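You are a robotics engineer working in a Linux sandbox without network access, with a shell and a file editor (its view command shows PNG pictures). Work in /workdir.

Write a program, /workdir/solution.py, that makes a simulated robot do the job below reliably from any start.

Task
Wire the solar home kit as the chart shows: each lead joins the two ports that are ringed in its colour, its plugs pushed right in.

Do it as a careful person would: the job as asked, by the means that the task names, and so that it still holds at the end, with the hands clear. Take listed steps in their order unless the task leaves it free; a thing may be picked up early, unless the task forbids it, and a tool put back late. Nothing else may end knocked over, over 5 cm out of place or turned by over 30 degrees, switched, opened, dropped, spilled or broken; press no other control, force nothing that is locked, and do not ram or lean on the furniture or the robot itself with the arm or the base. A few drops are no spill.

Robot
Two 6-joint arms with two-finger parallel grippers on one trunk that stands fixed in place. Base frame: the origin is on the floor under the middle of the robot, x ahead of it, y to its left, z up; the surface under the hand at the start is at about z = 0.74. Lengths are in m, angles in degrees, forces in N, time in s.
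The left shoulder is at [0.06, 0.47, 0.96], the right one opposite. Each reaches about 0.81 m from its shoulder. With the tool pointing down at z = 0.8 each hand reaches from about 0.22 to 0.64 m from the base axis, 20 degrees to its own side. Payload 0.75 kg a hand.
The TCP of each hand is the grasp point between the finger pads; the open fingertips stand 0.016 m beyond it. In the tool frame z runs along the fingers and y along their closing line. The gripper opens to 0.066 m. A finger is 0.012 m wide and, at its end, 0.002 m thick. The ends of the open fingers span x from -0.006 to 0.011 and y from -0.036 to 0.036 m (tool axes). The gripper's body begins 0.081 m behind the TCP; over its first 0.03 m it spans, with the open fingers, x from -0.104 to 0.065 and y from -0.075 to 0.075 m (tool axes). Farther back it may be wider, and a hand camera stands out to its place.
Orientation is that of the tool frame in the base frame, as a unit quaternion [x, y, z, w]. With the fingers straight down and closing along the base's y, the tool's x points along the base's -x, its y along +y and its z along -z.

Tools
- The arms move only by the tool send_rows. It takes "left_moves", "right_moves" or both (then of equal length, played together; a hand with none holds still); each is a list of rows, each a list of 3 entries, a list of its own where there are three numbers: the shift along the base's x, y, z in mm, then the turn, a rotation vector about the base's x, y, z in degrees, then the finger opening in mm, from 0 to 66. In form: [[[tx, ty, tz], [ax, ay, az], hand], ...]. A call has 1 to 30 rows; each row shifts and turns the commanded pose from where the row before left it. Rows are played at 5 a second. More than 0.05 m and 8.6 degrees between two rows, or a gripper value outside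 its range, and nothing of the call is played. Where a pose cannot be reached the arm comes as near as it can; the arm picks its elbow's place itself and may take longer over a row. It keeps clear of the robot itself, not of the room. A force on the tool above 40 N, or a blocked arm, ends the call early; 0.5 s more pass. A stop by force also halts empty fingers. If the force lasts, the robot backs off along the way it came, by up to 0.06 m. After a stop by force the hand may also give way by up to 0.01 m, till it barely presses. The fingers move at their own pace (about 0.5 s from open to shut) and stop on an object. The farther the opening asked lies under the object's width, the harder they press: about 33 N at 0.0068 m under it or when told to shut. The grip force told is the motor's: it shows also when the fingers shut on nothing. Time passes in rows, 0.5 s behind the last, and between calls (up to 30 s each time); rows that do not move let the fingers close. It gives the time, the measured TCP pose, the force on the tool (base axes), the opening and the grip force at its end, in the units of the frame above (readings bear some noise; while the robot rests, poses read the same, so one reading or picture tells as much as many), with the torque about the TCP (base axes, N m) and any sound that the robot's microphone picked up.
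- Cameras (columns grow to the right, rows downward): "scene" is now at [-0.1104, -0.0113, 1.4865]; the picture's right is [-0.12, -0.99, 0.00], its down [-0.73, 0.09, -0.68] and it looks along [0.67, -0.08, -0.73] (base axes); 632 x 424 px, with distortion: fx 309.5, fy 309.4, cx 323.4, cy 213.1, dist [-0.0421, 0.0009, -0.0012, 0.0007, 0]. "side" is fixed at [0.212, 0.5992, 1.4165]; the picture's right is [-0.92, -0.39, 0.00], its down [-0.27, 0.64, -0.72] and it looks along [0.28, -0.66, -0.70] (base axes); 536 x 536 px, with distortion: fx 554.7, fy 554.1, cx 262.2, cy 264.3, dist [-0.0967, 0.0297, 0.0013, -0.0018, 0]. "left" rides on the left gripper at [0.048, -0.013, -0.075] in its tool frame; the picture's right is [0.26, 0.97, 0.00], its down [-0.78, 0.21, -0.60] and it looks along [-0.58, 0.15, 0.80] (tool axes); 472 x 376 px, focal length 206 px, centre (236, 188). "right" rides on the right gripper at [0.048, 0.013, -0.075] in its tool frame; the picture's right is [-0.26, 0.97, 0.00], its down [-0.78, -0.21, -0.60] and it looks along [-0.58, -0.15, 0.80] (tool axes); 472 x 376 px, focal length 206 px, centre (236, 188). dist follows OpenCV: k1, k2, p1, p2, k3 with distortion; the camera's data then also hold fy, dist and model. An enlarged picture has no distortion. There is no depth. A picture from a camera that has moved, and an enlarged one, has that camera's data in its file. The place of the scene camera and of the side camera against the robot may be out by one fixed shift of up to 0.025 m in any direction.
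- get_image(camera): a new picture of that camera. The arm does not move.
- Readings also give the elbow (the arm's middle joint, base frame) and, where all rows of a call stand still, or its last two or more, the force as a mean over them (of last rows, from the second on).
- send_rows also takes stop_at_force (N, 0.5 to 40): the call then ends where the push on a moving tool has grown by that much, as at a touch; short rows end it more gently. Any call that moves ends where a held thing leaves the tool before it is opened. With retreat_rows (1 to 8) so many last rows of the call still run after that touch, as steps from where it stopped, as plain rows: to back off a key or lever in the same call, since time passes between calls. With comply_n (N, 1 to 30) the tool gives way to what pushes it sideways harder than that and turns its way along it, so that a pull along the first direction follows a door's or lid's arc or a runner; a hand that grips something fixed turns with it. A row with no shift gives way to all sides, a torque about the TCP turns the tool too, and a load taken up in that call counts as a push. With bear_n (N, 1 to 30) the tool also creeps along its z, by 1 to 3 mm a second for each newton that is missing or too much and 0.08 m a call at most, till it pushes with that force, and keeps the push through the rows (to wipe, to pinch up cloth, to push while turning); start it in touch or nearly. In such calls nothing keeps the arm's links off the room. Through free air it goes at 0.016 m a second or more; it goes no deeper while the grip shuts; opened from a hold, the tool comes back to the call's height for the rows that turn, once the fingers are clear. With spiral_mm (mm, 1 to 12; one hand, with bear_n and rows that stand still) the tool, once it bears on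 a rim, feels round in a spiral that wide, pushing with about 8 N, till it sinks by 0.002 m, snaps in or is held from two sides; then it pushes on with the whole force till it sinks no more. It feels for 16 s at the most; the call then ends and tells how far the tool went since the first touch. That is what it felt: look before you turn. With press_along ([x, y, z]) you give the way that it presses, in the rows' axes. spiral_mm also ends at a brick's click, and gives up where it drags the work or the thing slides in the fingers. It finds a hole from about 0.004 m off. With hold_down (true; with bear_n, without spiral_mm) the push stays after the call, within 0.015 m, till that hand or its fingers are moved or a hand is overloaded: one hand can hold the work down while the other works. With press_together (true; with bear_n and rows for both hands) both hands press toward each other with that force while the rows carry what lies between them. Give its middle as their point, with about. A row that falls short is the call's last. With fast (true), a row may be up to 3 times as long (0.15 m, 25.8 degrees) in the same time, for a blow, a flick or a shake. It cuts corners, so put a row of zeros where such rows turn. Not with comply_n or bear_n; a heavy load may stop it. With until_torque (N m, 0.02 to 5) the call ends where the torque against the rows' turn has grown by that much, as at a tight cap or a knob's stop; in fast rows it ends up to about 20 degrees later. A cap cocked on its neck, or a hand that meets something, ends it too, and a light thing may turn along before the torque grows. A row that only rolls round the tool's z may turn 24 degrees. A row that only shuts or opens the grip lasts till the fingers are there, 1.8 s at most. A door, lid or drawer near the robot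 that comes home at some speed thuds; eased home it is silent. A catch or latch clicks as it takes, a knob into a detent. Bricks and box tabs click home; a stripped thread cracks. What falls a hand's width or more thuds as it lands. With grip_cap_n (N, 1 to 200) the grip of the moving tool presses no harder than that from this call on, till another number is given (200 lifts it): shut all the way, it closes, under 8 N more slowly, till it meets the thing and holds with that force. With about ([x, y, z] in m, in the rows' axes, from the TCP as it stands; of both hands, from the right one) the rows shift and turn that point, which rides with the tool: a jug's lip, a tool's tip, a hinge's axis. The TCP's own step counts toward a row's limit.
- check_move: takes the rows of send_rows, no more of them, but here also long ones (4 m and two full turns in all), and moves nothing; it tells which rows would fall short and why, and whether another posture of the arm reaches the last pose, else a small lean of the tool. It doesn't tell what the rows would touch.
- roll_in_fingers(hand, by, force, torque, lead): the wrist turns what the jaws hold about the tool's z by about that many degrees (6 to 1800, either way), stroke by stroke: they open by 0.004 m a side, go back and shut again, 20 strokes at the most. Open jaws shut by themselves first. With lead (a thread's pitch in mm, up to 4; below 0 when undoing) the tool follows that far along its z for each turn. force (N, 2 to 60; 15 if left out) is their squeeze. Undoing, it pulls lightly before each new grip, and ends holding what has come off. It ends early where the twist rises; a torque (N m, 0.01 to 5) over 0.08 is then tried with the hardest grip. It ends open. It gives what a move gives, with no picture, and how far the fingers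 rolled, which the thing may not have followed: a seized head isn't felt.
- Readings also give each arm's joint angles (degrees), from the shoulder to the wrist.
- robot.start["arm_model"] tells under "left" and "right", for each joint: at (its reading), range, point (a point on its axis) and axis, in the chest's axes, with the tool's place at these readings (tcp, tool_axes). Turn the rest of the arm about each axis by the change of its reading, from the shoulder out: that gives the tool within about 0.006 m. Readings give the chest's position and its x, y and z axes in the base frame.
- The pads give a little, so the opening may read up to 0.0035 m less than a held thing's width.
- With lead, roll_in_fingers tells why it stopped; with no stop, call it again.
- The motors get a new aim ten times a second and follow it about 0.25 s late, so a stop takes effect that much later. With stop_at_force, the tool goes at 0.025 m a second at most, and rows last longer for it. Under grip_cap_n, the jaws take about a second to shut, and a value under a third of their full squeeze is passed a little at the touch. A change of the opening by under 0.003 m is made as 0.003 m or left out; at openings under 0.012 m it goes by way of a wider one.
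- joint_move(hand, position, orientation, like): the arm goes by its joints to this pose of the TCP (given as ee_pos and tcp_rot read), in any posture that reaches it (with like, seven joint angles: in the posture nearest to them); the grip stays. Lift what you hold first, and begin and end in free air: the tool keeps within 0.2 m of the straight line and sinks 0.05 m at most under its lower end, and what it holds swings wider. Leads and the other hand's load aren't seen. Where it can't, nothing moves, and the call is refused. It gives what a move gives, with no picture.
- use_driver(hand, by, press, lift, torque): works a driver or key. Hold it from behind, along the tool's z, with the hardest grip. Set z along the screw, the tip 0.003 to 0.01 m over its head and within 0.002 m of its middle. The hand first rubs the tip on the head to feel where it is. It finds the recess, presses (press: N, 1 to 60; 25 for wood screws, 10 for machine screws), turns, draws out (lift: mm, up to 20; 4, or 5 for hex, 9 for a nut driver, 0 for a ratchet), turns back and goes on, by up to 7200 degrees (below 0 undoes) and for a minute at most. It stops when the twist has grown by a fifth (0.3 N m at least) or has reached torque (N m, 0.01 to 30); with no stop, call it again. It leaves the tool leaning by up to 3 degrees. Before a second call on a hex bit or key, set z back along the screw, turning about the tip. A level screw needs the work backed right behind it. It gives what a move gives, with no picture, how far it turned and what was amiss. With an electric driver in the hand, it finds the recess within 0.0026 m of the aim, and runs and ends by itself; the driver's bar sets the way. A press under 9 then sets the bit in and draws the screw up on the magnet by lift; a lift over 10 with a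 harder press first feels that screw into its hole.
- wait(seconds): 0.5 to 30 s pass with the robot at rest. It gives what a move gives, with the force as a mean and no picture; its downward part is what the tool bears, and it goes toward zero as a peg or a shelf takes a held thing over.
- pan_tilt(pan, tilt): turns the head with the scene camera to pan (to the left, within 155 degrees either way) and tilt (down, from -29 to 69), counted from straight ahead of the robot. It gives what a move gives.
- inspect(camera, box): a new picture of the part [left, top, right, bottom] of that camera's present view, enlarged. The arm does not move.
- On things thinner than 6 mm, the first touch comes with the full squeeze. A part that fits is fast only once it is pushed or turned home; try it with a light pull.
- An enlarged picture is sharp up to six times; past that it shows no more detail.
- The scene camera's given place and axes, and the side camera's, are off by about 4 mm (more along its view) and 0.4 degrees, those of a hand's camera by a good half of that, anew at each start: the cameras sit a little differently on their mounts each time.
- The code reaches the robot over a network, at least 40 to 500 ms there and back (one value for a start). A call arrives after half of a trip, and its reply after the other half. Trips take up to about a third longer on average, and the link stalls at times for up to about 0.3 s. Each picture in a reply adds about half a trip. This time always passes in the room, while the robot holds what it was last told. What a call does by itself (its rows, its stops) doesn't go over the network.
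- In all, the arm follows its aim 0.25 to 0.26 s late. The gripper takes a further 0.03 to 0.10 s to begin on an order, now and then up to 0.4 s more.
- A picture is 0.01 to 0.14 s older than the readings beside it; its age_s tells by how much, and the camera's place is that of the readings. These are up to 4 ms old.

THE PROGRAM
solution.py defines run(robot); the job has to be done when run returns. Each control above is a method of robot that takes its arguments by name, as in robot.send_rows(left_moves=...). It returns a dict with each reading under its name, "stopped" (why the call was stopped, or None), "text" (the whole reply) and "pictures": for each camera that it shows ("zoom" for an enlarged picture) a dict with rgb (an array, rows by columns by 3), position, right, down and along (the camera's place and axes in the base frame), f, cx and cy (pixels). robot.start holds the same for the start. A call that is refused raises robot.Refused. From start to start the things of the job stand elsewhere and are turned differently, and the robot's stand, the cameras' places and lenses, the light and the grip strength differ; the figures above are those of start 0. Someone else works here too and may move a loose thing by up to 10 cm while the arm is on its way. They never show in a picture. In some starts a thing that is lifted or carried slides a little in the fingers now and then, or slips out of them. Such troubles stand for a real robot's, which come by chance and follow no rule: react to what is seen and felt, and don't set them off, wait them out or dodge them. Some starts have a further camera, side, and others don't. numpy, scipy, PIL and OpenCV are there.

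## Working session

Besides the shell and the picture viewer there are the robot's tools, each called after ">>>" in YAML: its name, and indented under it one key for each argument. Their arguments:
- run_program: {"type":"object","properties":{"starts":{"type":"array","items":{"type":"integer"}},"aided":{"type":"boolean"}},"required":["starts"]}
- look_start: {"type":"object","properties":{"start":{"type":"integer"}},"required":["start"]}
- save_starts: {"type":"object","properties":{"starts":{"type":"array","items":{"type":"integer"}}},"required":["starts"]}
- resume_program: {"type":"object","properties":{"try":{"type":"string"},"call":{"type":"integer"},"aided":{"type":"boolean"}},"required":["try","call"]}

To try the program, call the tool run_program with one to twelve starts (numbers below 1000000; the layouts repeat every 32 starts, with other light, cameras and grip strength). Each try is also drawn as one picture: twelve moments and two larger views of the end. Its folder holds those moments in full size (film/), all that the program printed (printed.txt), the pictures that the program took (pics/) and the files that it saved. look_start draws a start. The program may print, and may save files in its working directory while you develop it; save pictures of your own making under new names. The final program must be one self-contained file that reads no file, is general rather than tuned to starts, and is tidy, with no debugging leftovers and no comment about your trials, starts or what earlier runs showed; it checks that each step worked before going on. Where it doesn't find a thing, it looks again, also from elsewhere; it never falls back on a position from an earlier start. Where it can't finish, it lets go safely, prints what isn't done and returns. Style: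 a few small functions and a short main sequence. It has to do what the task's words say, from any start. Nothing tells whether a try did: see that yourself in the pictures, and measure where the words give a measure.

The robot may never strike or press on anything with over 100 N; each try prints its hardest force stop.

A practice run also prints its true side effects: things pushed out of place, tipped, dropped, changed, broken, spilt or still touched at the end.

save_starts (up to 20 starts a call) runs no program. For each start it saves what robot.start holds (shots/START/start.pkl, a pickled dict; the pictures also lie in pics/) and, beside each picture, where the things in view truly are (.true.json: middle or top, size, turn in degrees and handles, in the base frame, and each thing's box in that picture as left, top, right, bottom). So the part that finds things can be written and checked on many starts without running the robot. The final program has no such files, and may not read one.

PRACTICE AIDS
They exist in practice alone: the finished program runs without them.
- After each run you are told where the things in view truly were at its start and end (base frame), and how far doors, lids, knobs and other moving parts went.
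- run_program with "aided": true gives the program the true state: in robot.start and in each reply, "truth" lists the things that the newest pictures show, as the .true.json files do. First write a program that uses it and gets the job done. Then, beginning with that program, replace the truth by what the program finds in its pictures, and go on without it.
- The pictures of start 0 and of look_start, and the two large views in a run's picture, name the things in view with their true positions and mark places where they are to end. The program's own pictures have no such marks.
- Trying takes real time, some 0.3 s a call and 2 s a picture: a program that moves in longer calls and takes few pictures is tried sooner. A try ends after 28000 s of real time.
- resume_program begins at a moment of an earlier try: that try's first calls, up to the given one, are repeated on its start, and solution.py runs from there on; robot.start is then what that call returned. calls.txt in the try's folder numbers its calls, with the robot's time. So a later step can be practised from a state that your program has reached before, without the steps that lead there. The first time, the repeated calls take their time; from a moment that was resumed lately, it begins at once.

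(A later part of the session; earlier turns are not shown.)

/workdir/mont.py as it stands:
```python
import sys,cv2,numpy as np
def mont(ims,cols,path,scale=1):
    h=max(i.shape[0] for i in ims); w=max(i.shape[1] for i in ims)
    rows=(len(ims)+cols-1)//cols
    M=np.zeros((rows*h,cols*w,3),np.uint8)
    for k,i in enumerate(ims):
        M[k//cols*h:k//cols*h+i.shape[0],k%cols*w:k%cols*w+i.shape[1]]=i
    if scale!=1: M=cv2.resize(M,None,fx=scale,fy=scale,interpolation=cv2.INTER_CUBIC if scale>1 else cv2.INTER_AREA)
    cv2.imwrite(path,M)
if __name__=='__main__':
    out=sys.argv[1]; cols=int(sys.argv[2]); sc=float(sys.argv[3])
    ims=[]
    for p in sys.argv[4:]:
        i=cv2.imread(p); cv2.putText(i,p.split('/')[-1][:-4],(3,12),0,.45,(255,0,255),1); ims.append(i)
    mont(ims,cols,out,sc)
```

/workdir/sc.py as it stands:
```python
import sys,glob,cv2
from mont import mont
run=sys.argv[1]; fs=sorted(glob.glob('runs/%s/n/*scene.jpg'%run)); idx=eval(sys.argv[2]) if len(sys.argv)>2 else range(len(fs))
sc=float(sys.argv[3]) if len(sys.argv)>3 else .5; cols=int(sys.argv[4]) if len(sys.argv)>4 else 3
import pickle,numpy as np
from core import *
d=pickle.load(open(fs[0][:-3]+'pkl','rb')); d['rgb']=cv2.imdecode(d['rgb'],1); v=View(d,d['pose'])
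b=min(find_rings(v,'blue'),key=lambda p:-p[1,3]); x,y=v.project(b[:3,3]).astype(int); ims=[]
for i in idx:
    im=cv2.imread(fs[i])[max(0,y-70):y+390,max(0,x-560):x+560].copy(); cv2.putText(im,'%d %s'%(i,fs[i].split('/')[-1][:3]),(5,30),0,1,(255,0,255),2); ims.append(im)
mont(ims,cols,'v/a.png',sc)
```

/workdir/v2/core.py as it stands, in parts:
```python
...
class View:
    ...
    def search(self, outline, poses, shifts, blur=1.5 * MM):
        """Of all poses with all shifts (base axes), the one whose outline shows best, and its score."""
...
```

```bash
cd /workdir && python3 summ.py runs/024_start71 runs/024_start72 runs/024_start70 | sed 's/; the commanded pose.*//' | cut -c1-260; python3 sc.py 024_start71 "range(0,9)" 0.55 3
```

```text
== runs/024_start71
errors [-1.1  0.1  0.1  2.1 -1.1  0.4 -3.7  1.6 -0.8] 0.7914443312959998
errors [ 0.9  0.5 -0.2 -4.  -0.1  4.1 -0.9  3.7 -1. ] 1.2265832629863027
blue right 30 0 port -134 0  c7.5 | plug [1.0, 1.0, 1.0] dn 1 op 0.0119 | piv 0.0 held 0.82 port 0.36 gaps 5 0.1,0.3 | push ['15:10.5!']
blue left 20 0 port 0 -8  c6.4 | plug [0.98, 0.88, 1.0] dn 2 op 0.0119 | piv 0.2 held 0.78 port 0.42 gaps 5 0.4,-0.2 | push ['15:10.4!']
white right 20 -16 port -66 0 H c20.8 | plug [0.75, 0.73, 0.73] dn 1 op 0.0154 | piv 2.5 held 0.26 port 0.35 gaps 8 -4.4,-3.4 | push ['15:11.3'] STOP stopped in row 2 (right hand): the force on the tool passed its limit at 40 N (the re TROUBLE carry the white 
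white right 10 -8 port -66 0 H c16.3 | plug [0.66, 0.81, 0.92] dn 2 op 0.0151 | piv -10.2 held 0.57 port 0.55 gaps 18 -0.7,0.2 | push ['0:-1.6', '0:1.', '0:0.8'] NB nearest [ 0.1  0.1 -0.  -1.7  1.8  0.1] NB nearest [ 0.  0. -0. -0.  0.  0.] TROUBLE carry the 
white right 20 0 port -66 0 H c33.8 | plug [0.36] dn 0 op  | piv 0 held 0 port 0 gaps 0  | push [] TROUBLE carry the white plug is not where it was
white right 20 0 port -66 0 H c13.3 | plug [0.86, 0.86, 0.87] dn 1 op 0.011 | piv -0.4 held 0.73 port 0 gaps 0  | push [] NB not flat 0.011
white right 20 16 port -66 0 H c14.0 | plug [0.71, 0.7, 0.7] dn 1 op 0.0162 | piv -3.0 held 0.54 port 0.46 gaps 11 0.4,0.1 | push ['24:5.2', '18:7.8!'] STOP stopped in row 2 (right hand): the arm was blocked
white right 30 0 port -282 0  c22.0 | plug [0.45, 0.43] dn 0 op  | piv 0 held 0 port 0 gaps 0  | push [] TROUBLE carry the white plug is not where it was
yellow left 20 0 port 65 0 H c5.3 | plug [0.96, 0.98, 0.98] dn 2 op 0.0119 | piv 0.1 held 0.77 port 0.42 gaps 5 -0.1,0.3 | push ['15:8.4!']
yellow left 20 0 port 275 0  c1.1 | plug [0.97, 1.0, 1.0] dn 1 op 0.0119 | piv -0.6 held 0.83 port 0.44 gaps 5 -0.6,-0.3 | push ['15:10.!']
white right 40 0 port -282 0  c25.0 | plug [0.37] dn 0 op  | piv 0 held 0 port 0 gaps 0  | push [] TROUBLE carry the white plug is not where it was
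white right 20 0 port -282 0  c28.0 | plug [0.36] dn 0 op  | piv 0 held 0 port 0 gaps 0  | push [] TROUBLE carry the white plug is not where it was
white right 10 0 port -282 0  c30.1 | plug [0.32] dn 0 op  | piv 0 held 0 port 0 gaps 0  | push [] TROUBLE carry the white plug is not where it was
white right 30 0 port -282 0  c31.9 | plug [0.32] dn 0 op  | piv 0 held 0 port 0 gaps 0  | push [] TROUBLE carry the white plug is not where it was
white right 40 0 port -282 0  c35.0 | plug [0.31] dn 0 op  | piv 0 held 0 port 0 gaps 0  | push [] TROUBLE carry the white plug is not where it was
white right 20 0 port -282 0  c38.0 | plug [0.38] dn 0 op  | piv 0 held 0 port 0 gaps 0  | push [] TROUBLE carry the white plug is not where it was
== runs/024_start72
errors [  0.1   0.6  -0.4  -1.   -1.9   2.5  -2.5 -14.3  -0.3] 1.0789380712447616
errors [ -0.4   0.1   0.2  -0.4   0.    0.8   4.2 -12.8  -0.8] 1.5247980652552708
white right 20 8 port -282 0  c4.1 | plug [1.0, 1.0, 1.0] dn 1 op 0.0155 | piv -1.3 held 0.83 port 0.54 gaps 5 -0.,0.3 | push ['21:10.8!']
white right 30 0 port -66 0  c5.9 | plug [1.0, 1.0, 1.0] dn 2 op 0.0148 | piv 2.5 held 0.74 port 0.44 gaps 6 0.,0.4 | push ['15:7.7!']
blue right 30 0 port 0 8 H c9.1 | plug [1.0, 1.0, 0.98] dn 1 op 0.0119 | piv -0.1 held 0.73 port 0.36 gaps 7 0.5,-0. | push ['15:10.5!']
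blue right 20 0 port -135 0  c11.9 | plug [0.98, 0.95, 0.97] dn 1 op  | piv 0 held 0 port 0 gaps 0  | push [] STOP stopped in row 2 (right hand): the force on the tool passed its limit at 51 N (the re TROUBLE carry stopped in row 2 (right hand): the force on t
blue right 30 0 port -135 0  c15.0 | plug [1.0, 1.0, 0.97] dn 1 op  | piv 0 held 0 port 0 gaps 0  | push [] STOP stopped in row 2 (right hand): the force on the tool passed its limit at 45 N (the re TROUBLE carry stopped in row 2 (right hand): the force on the
blue right 40 0 port -135 0  c18.7 | plug [0.97, 0.99, 0.89] dn 2 op 0.0122 | piv 0.0 held 0.0 port 0 gaps 0  | push [] STOP stopped in row 1 (right hand): the force on the tool passed its limit at 50 N (the re TROUBLE carry the blue plug is not seen in the fi
blue right 20 0 port -135 0  c9.5 | plug [1.0, 1.0, 1.0] dn 2 op 0.0119 | piv -3.2 held 0.79 port 0.42 gaps 8 0.4,0.1 | push ['18:11.3!']
yellow left 20 0 port 65 0 H c5.3 | plug [0.99, 1.0, 1.0] dn 1 op 0.0119 | piv -0.9 held 0.76 port 0.42 gaps 5 -0.3,0.7 | push ['18:10.2!']
yellow left 20 0 port 274 0  c1.2 | plug [0.98, 1.0, 1.0] dn 1 op 0.0119 | piv -0.7 held 0.79 port 0.41 gaps 5 -0.4,0. | push ['15:9.7!']
green right 20 0 port -212 0  c2.9 | plug [1.0, 1.0, 1.0] dn 1 op 0.0119 | piv -2.2 held 0.87 port 0.41 gaps 6 0.4,0.5 | push ['18:11.5!']
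green right 30 0 port -33 0  c1.9 | plug [1.0, 1.0, 1.0] dn 1 op 0.0119 | piv 0.0 held 0.84 port 0.38 gaps 5 -0.2,-0.1 | push ['12:9.3!']
red left 20 0 port 154 0  c3.7 | plug [1.0, 1.0, 1.0] dn 1 op 0.0119 | piv -0.8 held 0.76 port 0.42 gaps 6 0.1,-0.1 | push ['15:10.!']
red left 20 0 port 33 0  c1.4 | plug [1.0, 1.0, 1.0] dn 2 op 0.0119 | piv 1.5 held 0.7 port 0.38 gaps 10 0.2,0.3 | push ['21:5.4', '15:8.3!'] STOP stopped in row 2 (left hand): the arm was blocked
== runs/024_start70
errors [ 0.6 -0.3  0.6 -0.4  2.2 -1.1  4.7  9.7 -0.9] 1.5443103159609173
errors [ -0.3   0.    0.3   1.3  -1.8  -0.1 -12.1   4.7  -0.4] 1.3194760465348245
white right 10 8 port -282 0  c16.7 | plug [0.97, 1.0, 0.99] dn 1 op 0.0151 | piv -5.1 held 0.75 port 0.4 gaps 14 -0.6,-0.1 | push ['21:6.5', '15:9.6!'] STOP stopped in row 2 (right hand): the arm was blocked
white left 30 -8 port -65 0  c5.9 | plug [1.0, 1.0, 1.0] dn 2 op 0.015 | piv -0.6 held 0.72 port 0.49 gaps 5 -0.,-0.4 | push ['15:9.9!']
blue left 30 0 port -135 -24 H c9.7 | plug [1.0, 1.0, 1.0] dn 1 op 0.0119 | piv -6.6 held 0.8 port 0.42 gaps 5 -0.4,-0.5 | push ['21:10.3!'] STOP stopped in row 2 (left hand): the arm was blocked
blue left 20 0 port 0 0  c1.1 | plug [1.0, 0.99, 0.98] dn 1 op 0.0119 | piv -1.1 held 0.78 port 0.41 gaps 5 0.1,-0.5 | push ['15:11.2!']
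yellow left 20 0 port 66 0 H c5.2 | plug [1.0, 1.0, 1.0] dn 1 op 0.0119 | piv -0.8 held 0.28 port 0.39 gaps 5 -0.2,0.4 | push ['27:16.8'] TROUBLE carry the yellow plug is not seen in the fingers
yellow left 20 0 port 66 0  c1.7 | plug [1.0, 1.0, 1.0] dn 1 op 0.0109 | piv 1.3 held 0.77 port 0.41 gaps 5 0.5,0.1 | push ['12:9.4!']
yellow left 20 0 port 274 0  c1.1 | plug [1.0, 1.0, 1.0] dn 1 op 0.0109 | piv 0.0 held 0.8 port 0.4 gaps 6 0.2,-0.3 | push ['15:11.2!']
green left 20 0 port -32 0 H c11.3 | plug [1.0, 1.0, 1.0] dn 2 op 0.0119 | piv -2.7 held 0.65 port 0.46 gaps 5 -0.7,0.3 | push ['12:10.7!']
green left 20 0 spot  c9.7 | plug [1.0, 1.0, 1.0] dn 1 op 0.0119 | piv 1.2 held 0.84 port 0 gaps 0  | push []
green right 20 8 port -212 0  c8.0 | plug [1.0, 1.0, 1.0] dn 1 op 0.0119 | piv -1.9 held 0.79 port 0.41 gaps 6 0.7,0.2 | push ['21:10.4!'] STOP stopped in row 2 (right hand): the arm was blocked
red left 20 0 port 155 0  c5.2 | plug [1.0, 1.0, 0.99] dn 2 op 0.012 | piv 0.6 held 0.78 port 0.4 gaps 5 -0.5,-0.2 | push ['15:10.3!']
red left 20 0 port 32 0  c2.2 | plug [1.0, 1.0, 1.0] dn 1 op 0.0118 | piv 2.1 held 0.67 port 0.45 gaps 5 -0.1,-0.5 | push ['18:9.7!']
```

View /workdir/v/a.png

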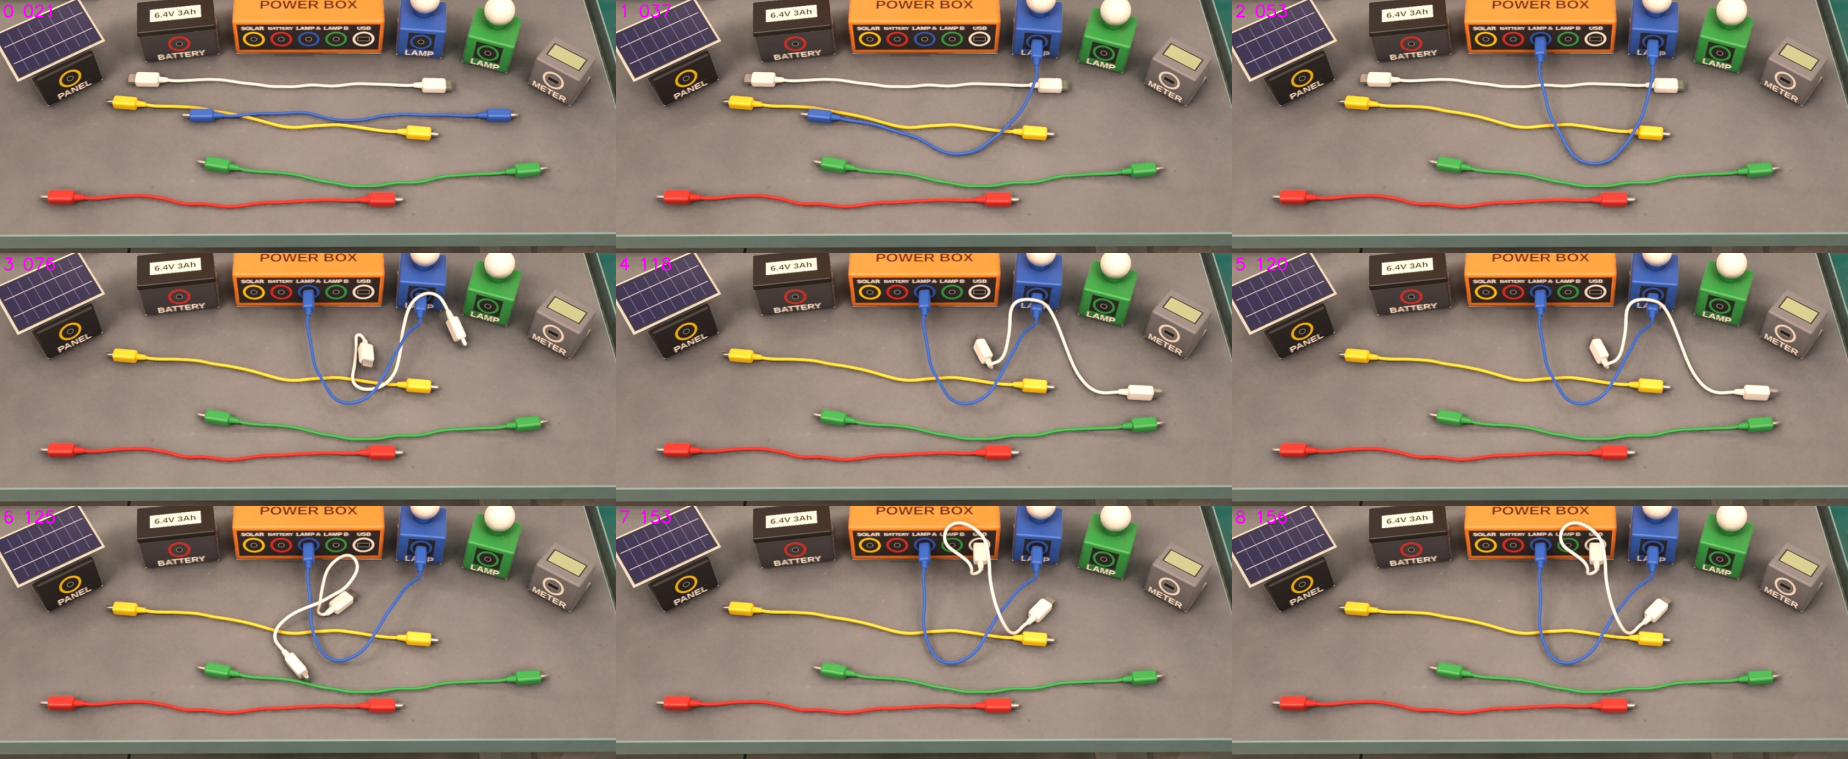

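```bash
cd /workdir && cat t17.py; grep -n "^loose\|^in\|^JOB" runs/024_start71/dev.txt | cut -c1-250 | head -40; awk '/^JOB white right 20 -16/,/^JOB white right 10/' runs/024_start71/dev.txt | grep -v nudge | cut -c1-170
```

```text
# offline planning check on saved surveys: t17.py RUN idx...
import pickle,types,time,sys,glob
import job,arm
from job import *
job.log=arm.log=print; job.note=lambda *a,**k:None
np.set_printoptions(precision=0,suppress=True)
def scene(f):
    d=pickle.load(open(f,'rb'))
    if d['rgb'].ndim<3: d['rgb']=cv2.imdecode(d['rgb'],1)
    return View(d,d['pose'])
def load(run):
    fs=sorted(glob.glob('runs/%s/n/*scene.pkl'%run)); s=int(run.split('start')[1])%32
    job.photograph=lambda r:scene(fs[0])
    robot=types.SimpleNamespace(start=pickle.load(open(f'shots/{s}/start.pkl','rb')),pan_tilt=lambda **k:0)
    kit=Kit(robot,0); kit.hands=[Hand(robot,x) for x in('left','right')]
    return kit,fs
def show(kit,j): return j and '%s %s %s y%d t%d l%d/%d c%.1f'%(j.colour,'spot' if j.port is None else '%s%d'%('H' if j.hoisted else 'P',(inv(kit.box)@j.port)[1,3]*1e3),j.hand.side,j.plug[1,3]*1e3,j.tilt,j.lean,j.end_lean,j.cost)
if __name__=='__main__':
    kit,fs=load(sys.argv[1])
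    for i in map(int,sys.argv[2:]):
        job.photograph=lambda r:scene(fs[i]); kit.survey(); t=time.time(); j=choose(kit); print('>>',i,show(kit,j),'%.1fs'%(time.time()-t))
24:in
25:loose y:427,231,84,c0.2 y:384,-107,-96,c0.1 r:298,-61,-90,c0.2 r:301,279,89,c0.1 b:409,-201,-89,c0.0 b:409,140,89,c3.1 g:335,-222,-83,c0.0 g:342,116,78,c0.0 w:462,210,-90,c0.0 w:304,-70,100,c18.9
27:JOB blue right 30 0 port -134 0  c7.5
60:in b-1:0.9
61:loose y:427,231,85,c0.2 y:384,-107,-96,c0.1 r:298,-61,-90,c0.2 r:301,279,89,c0.1 b:408,138,82,c4.3 g:335,-222,-83,c0.0 g:342,116,78,c0.0 w:462,210,-91,c0.0 w:453,-130,87,c0.8
63:JOB blue left 20 0 port 0 -8  c6.4
98:in b1:0.9 b-1:0.9
99:loose y:427,231,84,c0.2 y:384,-107,-96,c3.7 r:298,-61,-90,c0.2 r:301,279,89,c0.1 g:335,-222,-83,c0.0 g:342,116,78,c0.0 w:462,210,-90,c0.0 w:453,-130,88,c1.0
102:JOB white right 20 -16 port -66 0 H c20.8
149:in b1:0.9 b-1:0.5
150:loose y:384,-107,-96,c0.1 y:427,231,84,c0.2 r:298,-61,-89,c0.2 r:301,279,89,c0.1 g:334,-222,-82,c0.0 g:342,116,79,c0.0 w:467,-158,-164,c0.0 w:427,-48,-179,c0.0
153:JOB white right 10 -8 port -66 0 H c16.3
239:in b1:0.9 b-1:0.3
240:loose y:384,-107,-95,c0.1 y:427,231,84,c0.2 r:298,-61,-90,c0.2 r:301,279,89,c0.1 g:333,-222,-83,c0.0 g:342,116,79,c0.0 w:304,-70,99,c18.7 w:504,-99,-42,c8.1
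243:JOB white right 20 0 port -66 0 H c33.8
246:in b1:0.9 b-1:0.3
247:loose y:427,231,84,c0.2 y:384,-107,-96,c0.1 r:298,-61,-90,c0.2 r:301,279,89,c0.1 g:333,-222,-83,c0.0 g:342,116,78,c0.0 w:375,-225,87,c0.0 w:304,-70,99,c18.9
250:JOB white right 20 0 port -66 0 H c13.3
259:in b1:0.9 b-1:0.4
260:loose y:384,-107,-95,c0.1 y:427,231,84,c0.1 r:298,-61,-89,c0.2 r:301,279,89,c0.1 g:333,-222,-83,c0.0 g:342,116,78,c0.0 w:436,-20,-46,c0.0 w:304,-70,99,c19.0
263:JOB white right 20 16 port -66 0 H c14.0
330:in b1:0.9 b-1:0.2 w1:-0.2
331:loose y:384,-107,-95,c1.0 y:427,231,84,c0.2 r:298,-61,-90,c0.2 r:301,279,89,c0.1 g:333,-222,-83,c0.0 g:342,116,78,c0.0 w:304,-70,99,c18.8
333:JOB white right 30 0 port -282 0  c22.0
337:in b1:0.9 b-1:0.2 w1:-0.1
338:loose y:384,-107,-95,c1.0 y:427,231,84,c0.2 r:298,-61,-89,c0.2 r:301,279,89,c0.1 g:333,-222,-83,c0.0 g:342,116,78,c0.0 w:304,-70,99,c18.9
341:JOB yellow left 20 0 port 65 0 H c5.3
376:in y-1:0.4 b1:0.9 b-1:0.2 w1:0.4
377:loose y:367,362,92,c0.1 r:298,-61,-90,c0.2 r:301,279,89,c0.1 g:333,-222,-83,c0.0 g:342,116,78,c0.0 w:304,-70,99,c18.7
379:JOB yellow left 20 0 port 275 0  c1.1
412:in y1:0.5 y-1:0.4 b1:0.9 b-1:0.2 w1:0.4
413:loose r:298,-61,-89,c0.2 r:301,279,89,c0.1 g:333,-222,-83,c0.0 g:342,116,78,c0.0 w:304,-70,99,c18.9
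415:JOB white right 40 0 port -282 0  c25.0
418:in y1:0.5 y-1:0.4 b1:0.9 b-1:0.2 w1:0.4
419:loose r:298,-61,-90,c0.2 r:301,279,89,c0.1 g:333,-222,-83,c0.0 g:342,116,78,c0.0 w:304,-70,99,c18.9
421:JOB white right 20 0 port -282 0  c28.0
424:in y1:0.5 y-1:0.4 b1:0.9 b-1:0.2 w1:0.4
425:loose r:298,-61,-89,c0.2 r:301,279,89,c0.1 g:333,-222,-83,c0.0 g:342,116,78,c0.0 w:304,-70,99,c19.0
427:JOB white right 10 0 port -282 0  c30.1
430:in y1:0.4 y-1:0.4 b1:0.9 b-1:0.2 w1:0.4
JOB white right 20 -16 port -66 0 H c20.8
054_plug score=0.85 seen=0.75 at=[ 0.6  2.6 -1.1  0.9  0.3  0.4] z=744.83
055_plug score=0.85 seen=0.73 at=[-0.1  0.4 -1.  -0.1  0.  -0.2] z=743.83
056_plug score=0.82 seen=0.73 at=[ 0.1 -0.4  0.3  0.4 -0.2  0. ] z=744.11
  down [-0.9  0.3 -1.   0.  -0.  -0.4] [-3.6, -3.3, 2.8]
  shut 0.0154 30.6
057_held score=0.70 seen=0.59 at=[1.4 0.3 0.8 0.1 2.  0.2]
058_held score=0.62 seen=0.55 at=[-0.3  0.1  0.6  0.1 -0.   0.4]
059_held score=0.71 seen=0.55 at=[-0.3  0.   0.2  0.  -0.2  0.1]
060_port score=0.68 seen=0.72 at=[-0.2 -1.6 -0.6 -0.  -0.   0. ]
  gap 24 [-25.5   1.7   2.3  -0.   -0.3  -0.4]
061_held score=0.71 seen=0.59 at=[-0.1  0.  -0.   0.1  1.4 -0.2]
062_port score=0.76 seen=0.76 at=[ 0.1  0.  -0.2 -0.   0.  -0. ]
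  gap 14 [-18.2   2.9  -0.2   0.2   1.4   0.2]
063_held score=0.63 seen=0.53 at=[-0.5 -0.  -0.1  0.  -1.3 -0.1]
064_port score=0.89 seen=0.81 at=[-0.  -0.1 -0.4  0.  -0.  -0. ]
  gap 8 [-15.    6.7   1.    0.3   0.3   0.9]
065_held score=0.68 seen=0.53 at=[0.5 0.  0.1 0.  0.4 0.2]
066_port score=0.65 seen=0.62 at=[ 0.2 -0.3 -0.4  0.   0.  -0. ]
  gap 4.5 [-11.1   8.    0.3   0.5   1.    2.1]
067_held score=0.67 seen=0.51 at=[ 0.  -0.  -0.   0.  -0.2  0.1]
068_port score=0.66 seen=0.64 at=[-0.   0.   0.1 -0.   0.   0. ]
  gap 2.5 [-10.    7.6  -0.3   0.5   1.1   3.2]
069_held score=0.71 seen=0.61 at=[-0.1 -0.  -0.1  0.1  0.8 -0.1]
070_port score=0.41 seen=0.35 at=[ 1.3 -1.   0.2 -0.  -0.   0. ]
  gap 2 [-1.8 -8.1 -4.7 -0.6  1.6 -1. ]
071_held score=0.70 seen=0.61 at=[-0.  -0.   0.   0.1 -0.1 -0.2]
072_port score=0.44 seen=0.36 at=[ 0.6  1.2 -0.3 -0.   0.  -0. ]
  gap 2 [-2.5 -5.8 -3.6 -1.   1.6 -1.9]
073_held score=0.65 seen=0.58 at=[ 0.1 -0.1 -0.2  0.1 -0.3 -0.3]
074_port score=0.47 seen=0.44 at=[-0.1 -0.6 -0.5  0.   0.  -0. ]
  gap 2 [-1.8 -4.4 -3.4 -1.4  1.7 -3. ]
  push 0 [-2.1 -1.3 -3.4 -1.6  2.3 -3.7] [-24.0, -18.1, 3.2] False
  push 3 [-1.7  2.7 -8.6  0.7 -0.9  2.7] [-8.2, 2.7, 0.0] False
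  push 6 [-1.9  0.3 -5.5 -0.1 -0.6  2.3] [-15.4, -3.9, -6.4] False
  push 9 [-0.9 -1.3 -2.3 -0.1 -0.3  0.9] [-19.0, -5.1, -6.9] False
  push 12 [ 1.9 -0.9  3.9 -0.2 -0.4  0.3] [-23.6, -5.6, -3.8] False
STOP stopped in row 2 (right hand): the force on the tool passed its limit at 40 N (the readings are from after the stop); the commanded pose is now the measured one
  push 15 [11.3 -0.7 12.7  0.5 -1.3 -0.2] [-4.1, -3.2, -0.4] False
075_held score=0.40 seen=0.26 at=[-0.7 -0.8  0.3  0.   4.8 -0.5]
TROUBLE carry the white plug is not seen in the fingers
in b1:0.9 b-1:0.5
loose y:384,-107,-96,c0.1 y:427,231,84,c0.2 r:298,-61,-89,c0.2 r:301,279,89,c0.1 g:334,-222,-82,c0.0 g:342,116,79,c0.0 w:467,-158,-164,c0.0 w:427,-48,-179,c0.0
076_scene
  way [-166.9 -286.1] 53
JOB white right 10 -8 port -66 0 H c16.3
```

```bash
cd /workdir && python3 mont.py v/a.png 5 0.5 $(ls runs/024_start71/n/0{54,56,57,58,59,61,63,65,67,69,71,73,74,75}_*.jpg 2>/dev/null) runs/024_start71/n/15{4,5}_*.jpg runs/024_start71/n/11{9}_*.jpg 2>/dev/null || python3 mont.py v/a.png 5 0.5 $(ls runs/024_start71/n/0{54,56,57,58,59,61,63,65,67,69,71,73,74,75}_*.jpg 2>/dev/null) runs/024_start71/n/15{4,5}_*.jpg
```

```text
(no output)
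```

View /workdir/v/a.png

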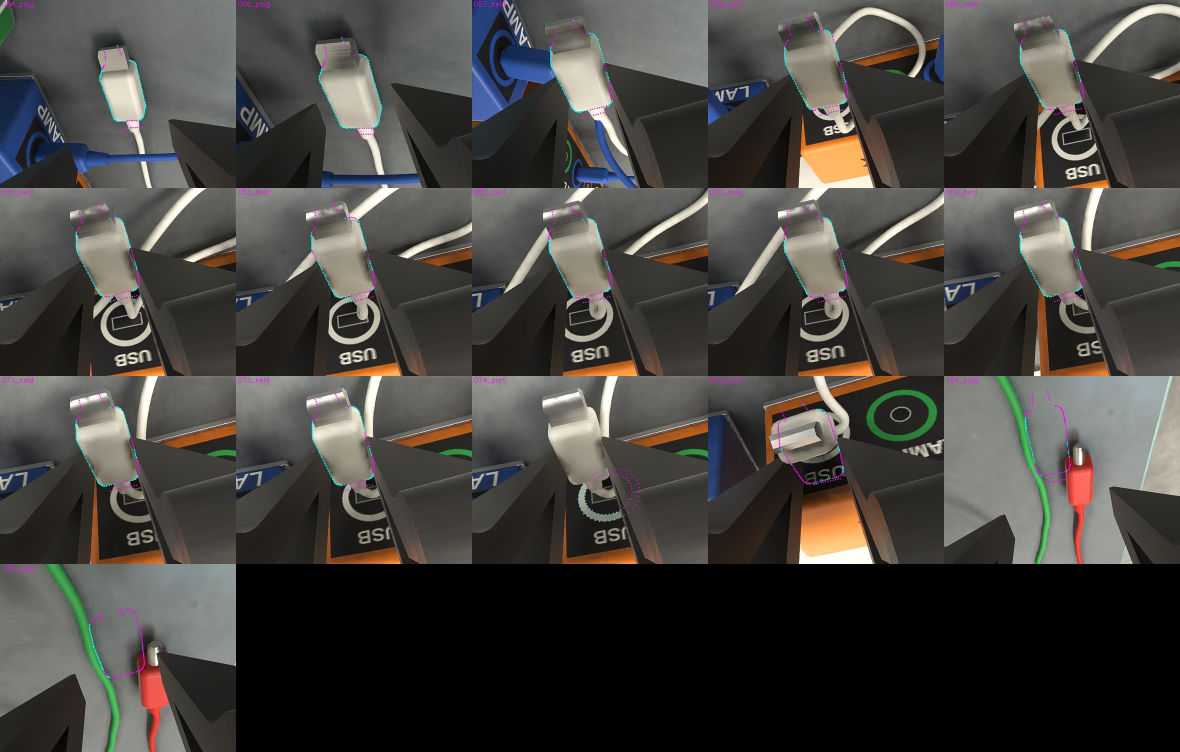

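```bash
cd /workdir && awk '/^JOB blue right 20 0 port -135 0  c11.9/,/^JOB blue right 20 0 port -135 0  c9.5/' runs/024_start72/dev.txt | grep -v "^in\|^loose" | cut -c1-190; echo; awk '/^JOB yellow left 20 0 port 66 0 H/,/^JOB yellow left 20 0 port 66 0  c1.7/' runs/024_start70/dev.txt | grep -v "^in\|^loose" | cut -c1-170
```

```text
JOB blue right 20 0 port -135 0  c11.9
076_plug score=1.00 seen=0.98 at=[ 3.2 -1.6 -0.8 -2.4 -0.2 -0.8] z=745.16
077_plug score=1.00 seen=0.95 at=[-0.2 -0.2 -0.5 -0.3 -0.   0.1] z=744.65
078_plug score=1.00 seen=0.97 at=[ 0.5  0.4 -0.2  3.1  0.5 -0. ] z=744.41
  down [  0.6   0.4 -11.1  -0.6   0.1  -0.7] [-3.4, 1.6, 26.1]
STOP stopped in row 2 (right hand): the force on the tool passed its limit at 51 N (the readings are from after the stop); the commanded pose is now the measured one
TROUBLE carry stopped in row 2 (right hand): the force on the tool passed its limit at 51 N (the readings are from after the stop); the commanded pose is now the measured one
079_scene
JOB blue right 30 0 port -135 0  c15.0
080_plug score=1.00 seen=1.00 at=[ 2.3 -1.6 -0.3 -2.4  0.5 -1.3] z=745.64
081_plug score=1.00 seen=1.00 at=[-0.2 -0.   0.2  3.1  0.7  0.3] z=745.87
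082_plug score=1.00 seen=0.97 at=[-0.3  0.2  0.4  0.2  0.1 -0.2] z=746.25
  down [  0.5   0.3 -11.4  -1.    0.3  -0.7] [-1.8, 3.4, 22.5]
STOP stopped in row 2 (right hand): the force on the tool passed its limit at 45 N (the readings are from after the stop); the commanded pose is now the measured one
TROUBLE carry stopped in row 2 (right hand): the force on the tool passed its limit at 45 N (the readings are from after the stop); the commanded pose is now the measured one
083_scene
JOB blue right 40 0 port -135 0  c18.7
084_plug score=1.00 seen=0.97 at=[-2.  -1.8  1.9  0.7  5.2 -1.2] z=747.93
085_plug score=1.00 seen=0.99 at=[-1.8  0.8  1.  -0.4  1.8 -0. ] z=749.10
086_plug score=0.95 seen=0.89 at=[ 5.2 -1.2 -2.5 -0.8 -5.   0.4] z=745.86
  down [  2.2   1.  -16.2  -1.7   0.8  -0.5] [-0.9, 6.2, 19.0]
    nudge want [ -0.5 -12.1 -11. ] cmd [ -0.5 -12.1 -11. ] miss [ 0.2 11.1 10.3] dq [-0.9  0.1  2.7 -0.8 -2.8  0.7] [ 0.5 -0.8  1.8 -1.3 -1.8  0.5]
  down [  1.9   0.6 -15.1  -3.5   1.   -1.2] [2.6, 16.4, 34.7]
STOP stopped in row 1 (right hand): the force on the tool passed its limit at 50 N (the readings are from after the stop); the commanded pose is now the measured one
  shut 0.0122 0.6
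087_held score=0.02 seen=0.00 at=[ 0.  0.  0. -0. -0.  0.]
TROUBLE carry the blue plug is not seen in the fingers
088_scene
JOB blue right 20 0 port -135 0  c9.5

JOB yellow left 20 0 port 66 0 H c5.2
104_plug score=1.00 seen=1.00 at=[ 2.6 -0.2  0.  -0.7  1.5  0.7] z=746.02
105_plug score=1.00 seen=1.00 at=[-3.8 -0.8  4.3 -0.2  8.6  1. ] z=750.49
106_plug score=1.00 seen=1.00 at=[ 4.9  1.  -3.2  1.7 -7.5 -0.4] z=746.41
  down [-0.8  0.4 -0.8  0.2 -0.1 -0.1] [0.6, -0.4, 1.8]
  shut 0.0119 29.8
107_held score=0.96 seen=0.86 at=[ 0.8 -0.  -1.5  0.   1.8  0.1]
108_held score=0.91 seen=0.84 at=[-0.5  0.1 -1.   0.1 -1.1  0.3]
109_held score=0.98 seen=0.88 at=[ 0.1 -0.  -0.1  0.  -0.5 -0.2]
110_port score=0.75 seen=0.70 at=[0.7 0.8 0.8 0.  0.  0. ]
  gap 24 [-24.4  -0.3  -1.7  -0.3  -0.6   0. ]
111_held score=0.99 seen=0.86 at=[ 0.   0.   0.1 -0.  -1.2  0. ]
112_port score=0.68 seen=0.64 at=[ 0.3  0.3 -0.1 -0.   0.   0. ]
  gap 14 [-15.   -0.3   0.8   0.1  -1.3   0.2]
    nudge want [ 7.   0.3 -0.8] cmd [ 7.   0.3 -0.8] miss [-0.9  0.  -1.5] dq [-0.6  0.8 -1.4  0.4  0.3 -1.1] [-0.6  0.9 -1.3  0.5  0.3 -1.2]
113_held score=0.92 seen=0.77 at=[-0.1 -0.   0.1 -0.  -0.  -0.1]
114_port score=0.63 seen=0.57 at=[-1.  -0.4 -1.1 -0.   0.  -0. ]
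  gap 8 [-8.   0.4 -0.3  0.2 -1.2 -0. ]
    nudge want [ 3.5 -0.4  0.3] cmd [ 3.5 -0.4  0.3] miss [0.2 0.  0.6] dq [-0.3  0.4 -0.8  0.3  0.3 -0.6] [-0.3  0.3 -0.8  0.3  0.3 -0.5]
115_held score=0.95 seen=0.81 at=[-0.1 -0.   0.1  0.  -0.  -0. ]
116_port score=0.64 seen=0.46 at=[ 0.9  0.3  0.8  0.  -0.   0. ]
  gap 4.5 [-5.2 -0.3 -0.1  0.1 -1.3  0. ]
    nudge want [2.7 0.3 0.1] cmd [2.7 0.3 0.1] miss [-0.1 -0.7 -0.1] dq [-0.3  0.2 -0.5  0.2  0.2 -0.4] [-0.2  0.3 -0.6  0.2  0.2 -0.5]
117_held score=0.95 seen=0.79 at=[-0.   0.   0.  -0.   0.2  0.1]
118_port score=0.46 seen=0.39 at=[-0.2 -0.4 -0.5  0.  -0.   0. ]
  gap 2.5 [-2.5 -0.2  0.4  0.1 -1.1  0. ]
    nudge want [ 5.   0.2 -0.4] cmd [ 5.   0.2 -0.4] miss [-1.   0.  -0.7] dq [-0.4  0.6 -1.   0.3  0.3 -0.8] [-0.4  0.6 -1.   0.5  0.4 -0.9]
  push 0 [ 1.5  0.1 -0.8  0.2 -0.9  0. ] [-4.5, 4.4, 1.7] False
  push 3 [ 1.7  0.2 -1.5  0.3  0.6 -0.2] [-8.7, 5.4, 0.2] False
  push 6 [ 2.  -0.3 -1.   0.1  0.6 -0.1] [-10.6, 5.3, -0.8] False
  push 9 [ 3.1  0.  -0.4 -0.2  0.2  0.6] [-10.8, -0.3, 4.8] False
  push 12 [ 2.6  0.3 -0.9  0.   0.2  0.1] [-17.3, 4.1, 2.0] False
  push 15 [ 2.7  0.5 -0.9  0.  -0.   0.4] [-15.1, -1.0, 5.1] False
  push 18 [ 2.5  0.8 -1.4  0.5 -0.  -0.5] [-18.4, 0.3, 2.6] False
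  push 21 [ 2.9  0.4 -0.3  0.2 -0.1 -0. ] [-23.3, 1.1, 4.5] False
  push 24 [ 6.6  0.8  2.2  0.3 -0.4 -0.5] [-26.6, 2.9, 3.8] False
  push 27 [16.8  1.6  8.4 -0.6 -1.   0. ] [-28.4, 3.8, 3.9] False
119_held score=0.46 seen=0.28 at=[ 1.5  0.  -0.1  0.   8.1 -0.4]
TROUBLE carry the yellow plug is not seen in the fingers
120_scene
JOB yellow left 20 0 port 66 0  c1.7
```

```bash
cd /workdir && python3 mont.py v/a.png 4 0.6 runs/024_start72/n/0{76,78,82,86}_*.jpg runs/024_start70/n/11{4,7,8,9}_*.jpg; cp v/a.png v/b.png;  python3 sc.py 024_start72 "range(2,8)" 0.55 3
```

```text
(no output)
```

View /workdir/v/b.png

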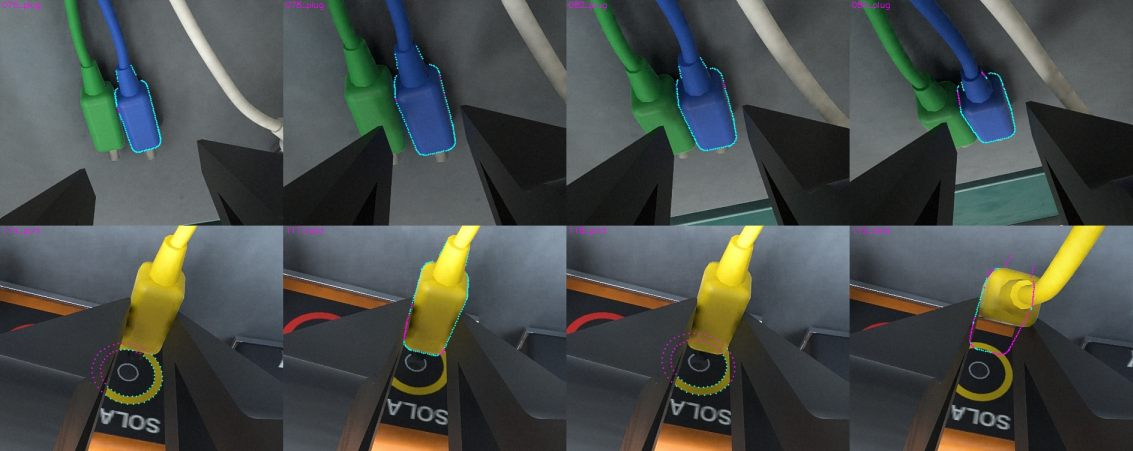

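View /workdir/v/a.png

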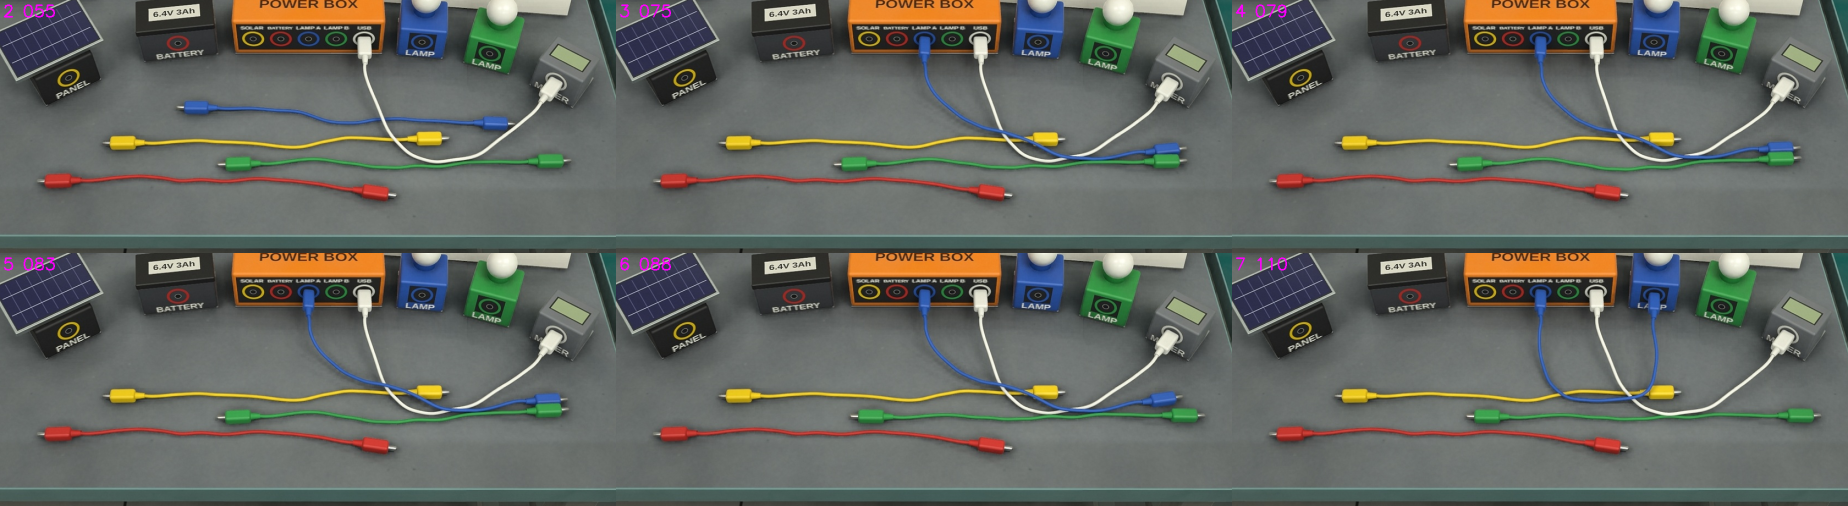

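```bash
cd /workdir && cat > t23.py <<'P'
import glob,re,sys,numpy as np
P=[]
for d in sorted(sum([glob.glob(a) for a in sys.argv[1:]],[])):
    for l in open(d+'/dev.txt'):
        if l.startswith('JOB'): job=l.split()[1][0]+l.split()[2][0]
        if l.startswith('  gap'): g=np.array(re.search(r'\[(.*?)\]',l)[1].split(),float)
        if l.startswith('  push'):
            f=int(l.split()[1]); v=np.array(re.search(r'\[(.*?)\]',l)[1].split(),float)
            if f==0: P.append(dict(d=d[5:8]+'/'+d.split('start')[1],job=job,g=g,v=[],ok=False))
            P[-1]['v'].append(v); P[-1]['ok']=l.strip().endswith('True')
ok=[p for p in P if p['ok']]; print(len(P),len(ok))
for k in range(0,10):
    x=[p['v'][k][0] for p in ok if len(p['v'])>k+1]
    if x: print(3*k,len(x),np.percentile(x,[0,5,25,50,75,100]).round(1))
print('snap force',np.bincount([len(p['v'])-1 for p in ok]))
for p in P:
    if not p['ok'] or len(p['v'])>8: print(p['d'],p['job'],'OK' if p['ok'] else '--','gap',*p['g'][1:],'|',*[v[0] for v in p['v']],'| y',*[v[1] for v in p['v'][:5]],'| z',*[v[2] for v in p['v'][:5]])
P
python3 t23.py 'runs/02[1-4]_start[0-9]' 'runs/022*' 'runs/024*' 'runs/021_start13' | cut -c1-210
```

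```text
161 135
0 135 [-2.1 -1.  -0.2  0.2  0.8  2.5]
3 135 [-1.4 -0.4  0.4  1.3  2.1  5.7]
6 135 [-1.7  0.6  1.9  2.8  3.5  7.4]
9 135 [0.6 2.  3.6 4.5 5.  9.7]
12 109 [2.5 3.2 4.3 5.2 6.1 8. ]
15 60 [2.9 3.8 4.9 5.7 6.4 8. ]
18 22 [4.2 4.4 5.2 6.2 7.  7.6]
21 5 [ 4.6  4.7  5.2  6.1  7.1 10.1]
24 1 [5.9 5.9 5.9 5.9 5.9 5.9]
snap force [ 0  0  0  0 26 49 38 17  4  1]
021/13 yl OK gap -0.6 0.5 0.3 -0.7 -0.5 | -0.6 -0.6 1.5 2.7 3.5 3.8 4.2 4.6 8.4 | y -0.8 0.1 -0.4 -0.4 -0.2 | z 0.7 -1.3 -0.3 -0.2 -0.6
021/13 bl -- gap -0.5 0.0 -0.5 -0.8 -0.6 | 3.4 3.5 3.9 4.8 4.4 5.5 5.7 7.0 8.1 | y 1.3 2.2 1.1 1.5 0.8 | z -0.9 -0.5 -0.8 -0.4 -0.4
021/13 bl -- gap -0.5 -0.0 -0.3 1.9 -0.0 | 0.2 1.1 1.4 2.7 3.1 3.5 4.2 4.8 5.2 | y -0.3 -0.5 -0.1 0.5 0.6 | z 0.5 -3.0 -3.2 -2.2 -1.8
022/45 wr -- gap 0.6 1.4 0.2 -2.0 0.7 | 1.8 2.1 2.2 2.2 2.8 2.7 3.4 2.3 | y 0.0 -0.3 -0.3 0.1 -0.3 | z 1.4 -1.4 -1.3 -1.1 -1.5
022/45 wr -- gap 0.0 -0.8 -0.7 2.8 0.6 | 1.5 1.5 2.2 5.4 8.8 11.4 10.5 | y -0.3 -0.3 -2.1 -2.7 -2.3 | z -0.4 -8.5 -7.6 -0.9 1.0
022/45 wl -- gap 0.0 -0.7 0.3 0.7 -0.2 | 1.0 1.7 2.6 3.9 4.2 4.5 5.9 6.0 | y -0.5 -1.1 -0.9 -0.2 -0.6 | z -0.2 -1.3 -1.2 -1.5 -0.8
022/45 yl -- gap 0.3 0.1 0.3 0.0 0.2 | -0.5 -0.4 -0.3 -0.2 -0.2 | y -1.3 -1.7 -1.3 -1.5 -1.5 | z -0.7 -1.0 -1.3 -1.0 -1.0
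022/56 wr OK gap 0.0 0.8 -0.2 1.0 -0.4 | 1.2 1.2 1.1 3.1 3.5 3.6 5.3 5.2 5.9 9.5 | y 1.3 1.9 2.1 0.9 0.6 | z 0.5 -0.7 -0.6 0.7 0.1
022/56 br OK gap 0.8 -0.1 -0.1 -2.3 0.2 | 1.2 1.8 4.0 5.3 6.7 7.3 7.6 10.1 11.5 | y -0.5 0.1 0.0 0.1 -0.1 | z -1.1 -0.1 0.2 -0.3 0.3
022/56 yl -- gap -0.3 -0.1 0.3 -1.7 -1.7 | 0.6 0.8 2.1 3.0 4.5 5.4 4.7 | y -1.1 -0.8 -1.0 -1.0 -1.5 | z 0.8 0.0 0.3 -0.0 0.1
022/58 wr -- gap -0.1 0.1 -0.0 0.5 0.1 | -0.3 -0.1 0.5 0.4 3.5 4.0 4.2 4.5 | y 1.6 1.6 1.2 1.1 -0.1 | z 0.1 -0.1 -0.3 -0.7 0.5
022/58 wr -- gap 0.7 0.3 1.1 -1.0 -0.0 | -2.1 -1.9 -2.0 -1.3 -1.7 | y -0.1 -3.4 -3.2 -1.8 -1.3 | z -0.9 -1.0 -1.1 -0.1 0.0
022/58 yl OK gap -0.5 0.4 0.4 -0.3 0.3 | 0.1 0.8 0.6 3.3 3.6 4.6 5.2 7.1 10.3 | y -1.2 -0.6 -0.8 -0.4 0.3 | z -0.8 -1.4 -1.5 -0.8 -1.2
022/60 wr OK gap -0.2 0.2 -0.7 -0.7 0.4 | 0.7 0.8 0.5 1.1 3.4 4.7 5.5 6.1 10.2 | y 0.7 3.2 2.8 2.5 0.0 | z -0.5 -2.1 -3.5 -3.2 -0.7
024/65 wr -- gap -0.2 0.2 1.6 -0.0 0.1 | 0.3 0.1 0.0 -0.0 0.4 | y -0.7 -3.6 -3.8 -0.7 -0.6 | z -2.2 -1.9 -2.3 -2.6 -2.7
024/65 wr -- gap 0.0 -0.3 -0.0 -0.0 0.3 | -0.4 -0.4 -0.9 -0.3 -0.5 | y 2.6 2.8 2.8 2.0 3.5 | z 1.0 0.4 0.6 0.4 1.2
024/65 wr -- gap -0.7 -0.1 -0.0 1.6 0.0 | -0.2 -0.8 1.6 2.0 2.6 3.4 3.5 3.4 | y 2.4 3.3 -0.4 0.9 -0.2 | z -0.5 1.5 0.5 0.0 0.1
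024/66 wr -- gap -0.3 -0.1 -0.4 -0.3 -0.2 | 1.4 1.4 1.2 1.3 4.0 4.6 4.7 4.8 4.7 | y 1.5 2.1 2.3 2.5 0.6 | z 0.4 -0.0 -0.1 -0.0 -0.3
024/68 wr -- gap 0.1 1.8 0.2 -7.6 0.4 | 0.9 3.2 3.1 2.6 3.3 3.2 3.9 2.3 | y -1.0 2.0 2.1 3.2 2.6 | z -1.3 -0.8 -1.1 -1.6 -1.6
024/68 wr -- gap -0.3 0.1 -0.4 -0.5 0.3 | -0.6 -0.6 -0.2 -0.6 0.1 | y 1.1 1.1 1.4 1.5 0.6 | z -0.4 -0.4 -1.0 -1.4 -1.8
024/68 gr -- gap 0.7 -0.0 0.1 0.5 -0.3 | -0.2 -0.0 0.4 3.6 4.2 5.7 7.1 | y 0.9 1.5 1.0 0.1 0.7 | z 0.3 -0.9 -1.3 -0.5 -0.6
024/68 gr -- gap -0.4 0.4 0.7 -0.4 -0.1 | -1.3 -0.4 0.1 0.9 2.4 3.6 2.8 | y 1.3 0.6 0.1 1.0 0.2 | z -1.3 0.1 -0.8 -0.3 -0.7
024/69 wr -- gap 0.8 1.5 0.1 0.8 -0.2 | -0.9 -0.7 -0.8 -0.6 -0.9 | y 1.1 2.0 1.9 1.7 1.3 | z 0.7 0.6 0.2 -0.0 -0.6
024/70 wr -- gap 0.1 0.3 -0.0 -0.5 0.6 | 1.6 2.0 2.6 4.8 4.8 5.8 6.1 6.5 | y -0.3 -1.3 -0.8 -0.4 -0.3 | z 0.3 0.7 1.0 2.3 1.5
024/70 yl -- gap -0.2 0.4 0.1 -1.1 0.0 | 1.5 1.7 2.0 3.1 2.6 2.7 2.5 2.9 6.6 16.8 | y 0.1 0.2 -0.3 0.0 0.3 | z -0.8 -1.5 -1.0 -0.4 -0.9
024/71 wr -- gap -4.4 -3.4 -1.4 1.7 -3.0 | -2.1 -1.7 -1.9 -0.9 1.9 11.3 | y -1.3 2.7 0.3 -1.3 -0.9 | z -3.4 -8.6 -5.5 -2.3 3.9
024/71 wr -- gap -0.2 0.3 1.1 3.4 -0.7 | -1.6 | y 0.1 | z 0.4
024/71 wr -- gap -0.6 -0.2 1.4 -0.5 0.1 | 1.0 | y -1.8 | z -0.3
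024/71 wr -- gap -0.7 0.2 1.1 -1.3 -0.1 | 0.8 | y 0.5 | z 0.2
024/71 wr -- gap 0.2 0.2 -0.3 1.1 -0.0 | 1.4 1.7 3.0 2.4 3.4 4.0 5.2 6.1 5.2 | y 1.5 1.0 -0.9 -0.5 -1.8 | z 0.7 -4.9 -4.7 -4.4 -2.6
024/72 rl -- gap 0.1 -0.3 -0.1 0.2 0.1 | -1.5 -0.5 1.1 1.9 2.1 2.3 4.5 5.4 | y -1.1 -1.4 -0.9 -1.2 -1.1 | z 0.0 -2.3 -2.5 -1.6 1.2
```

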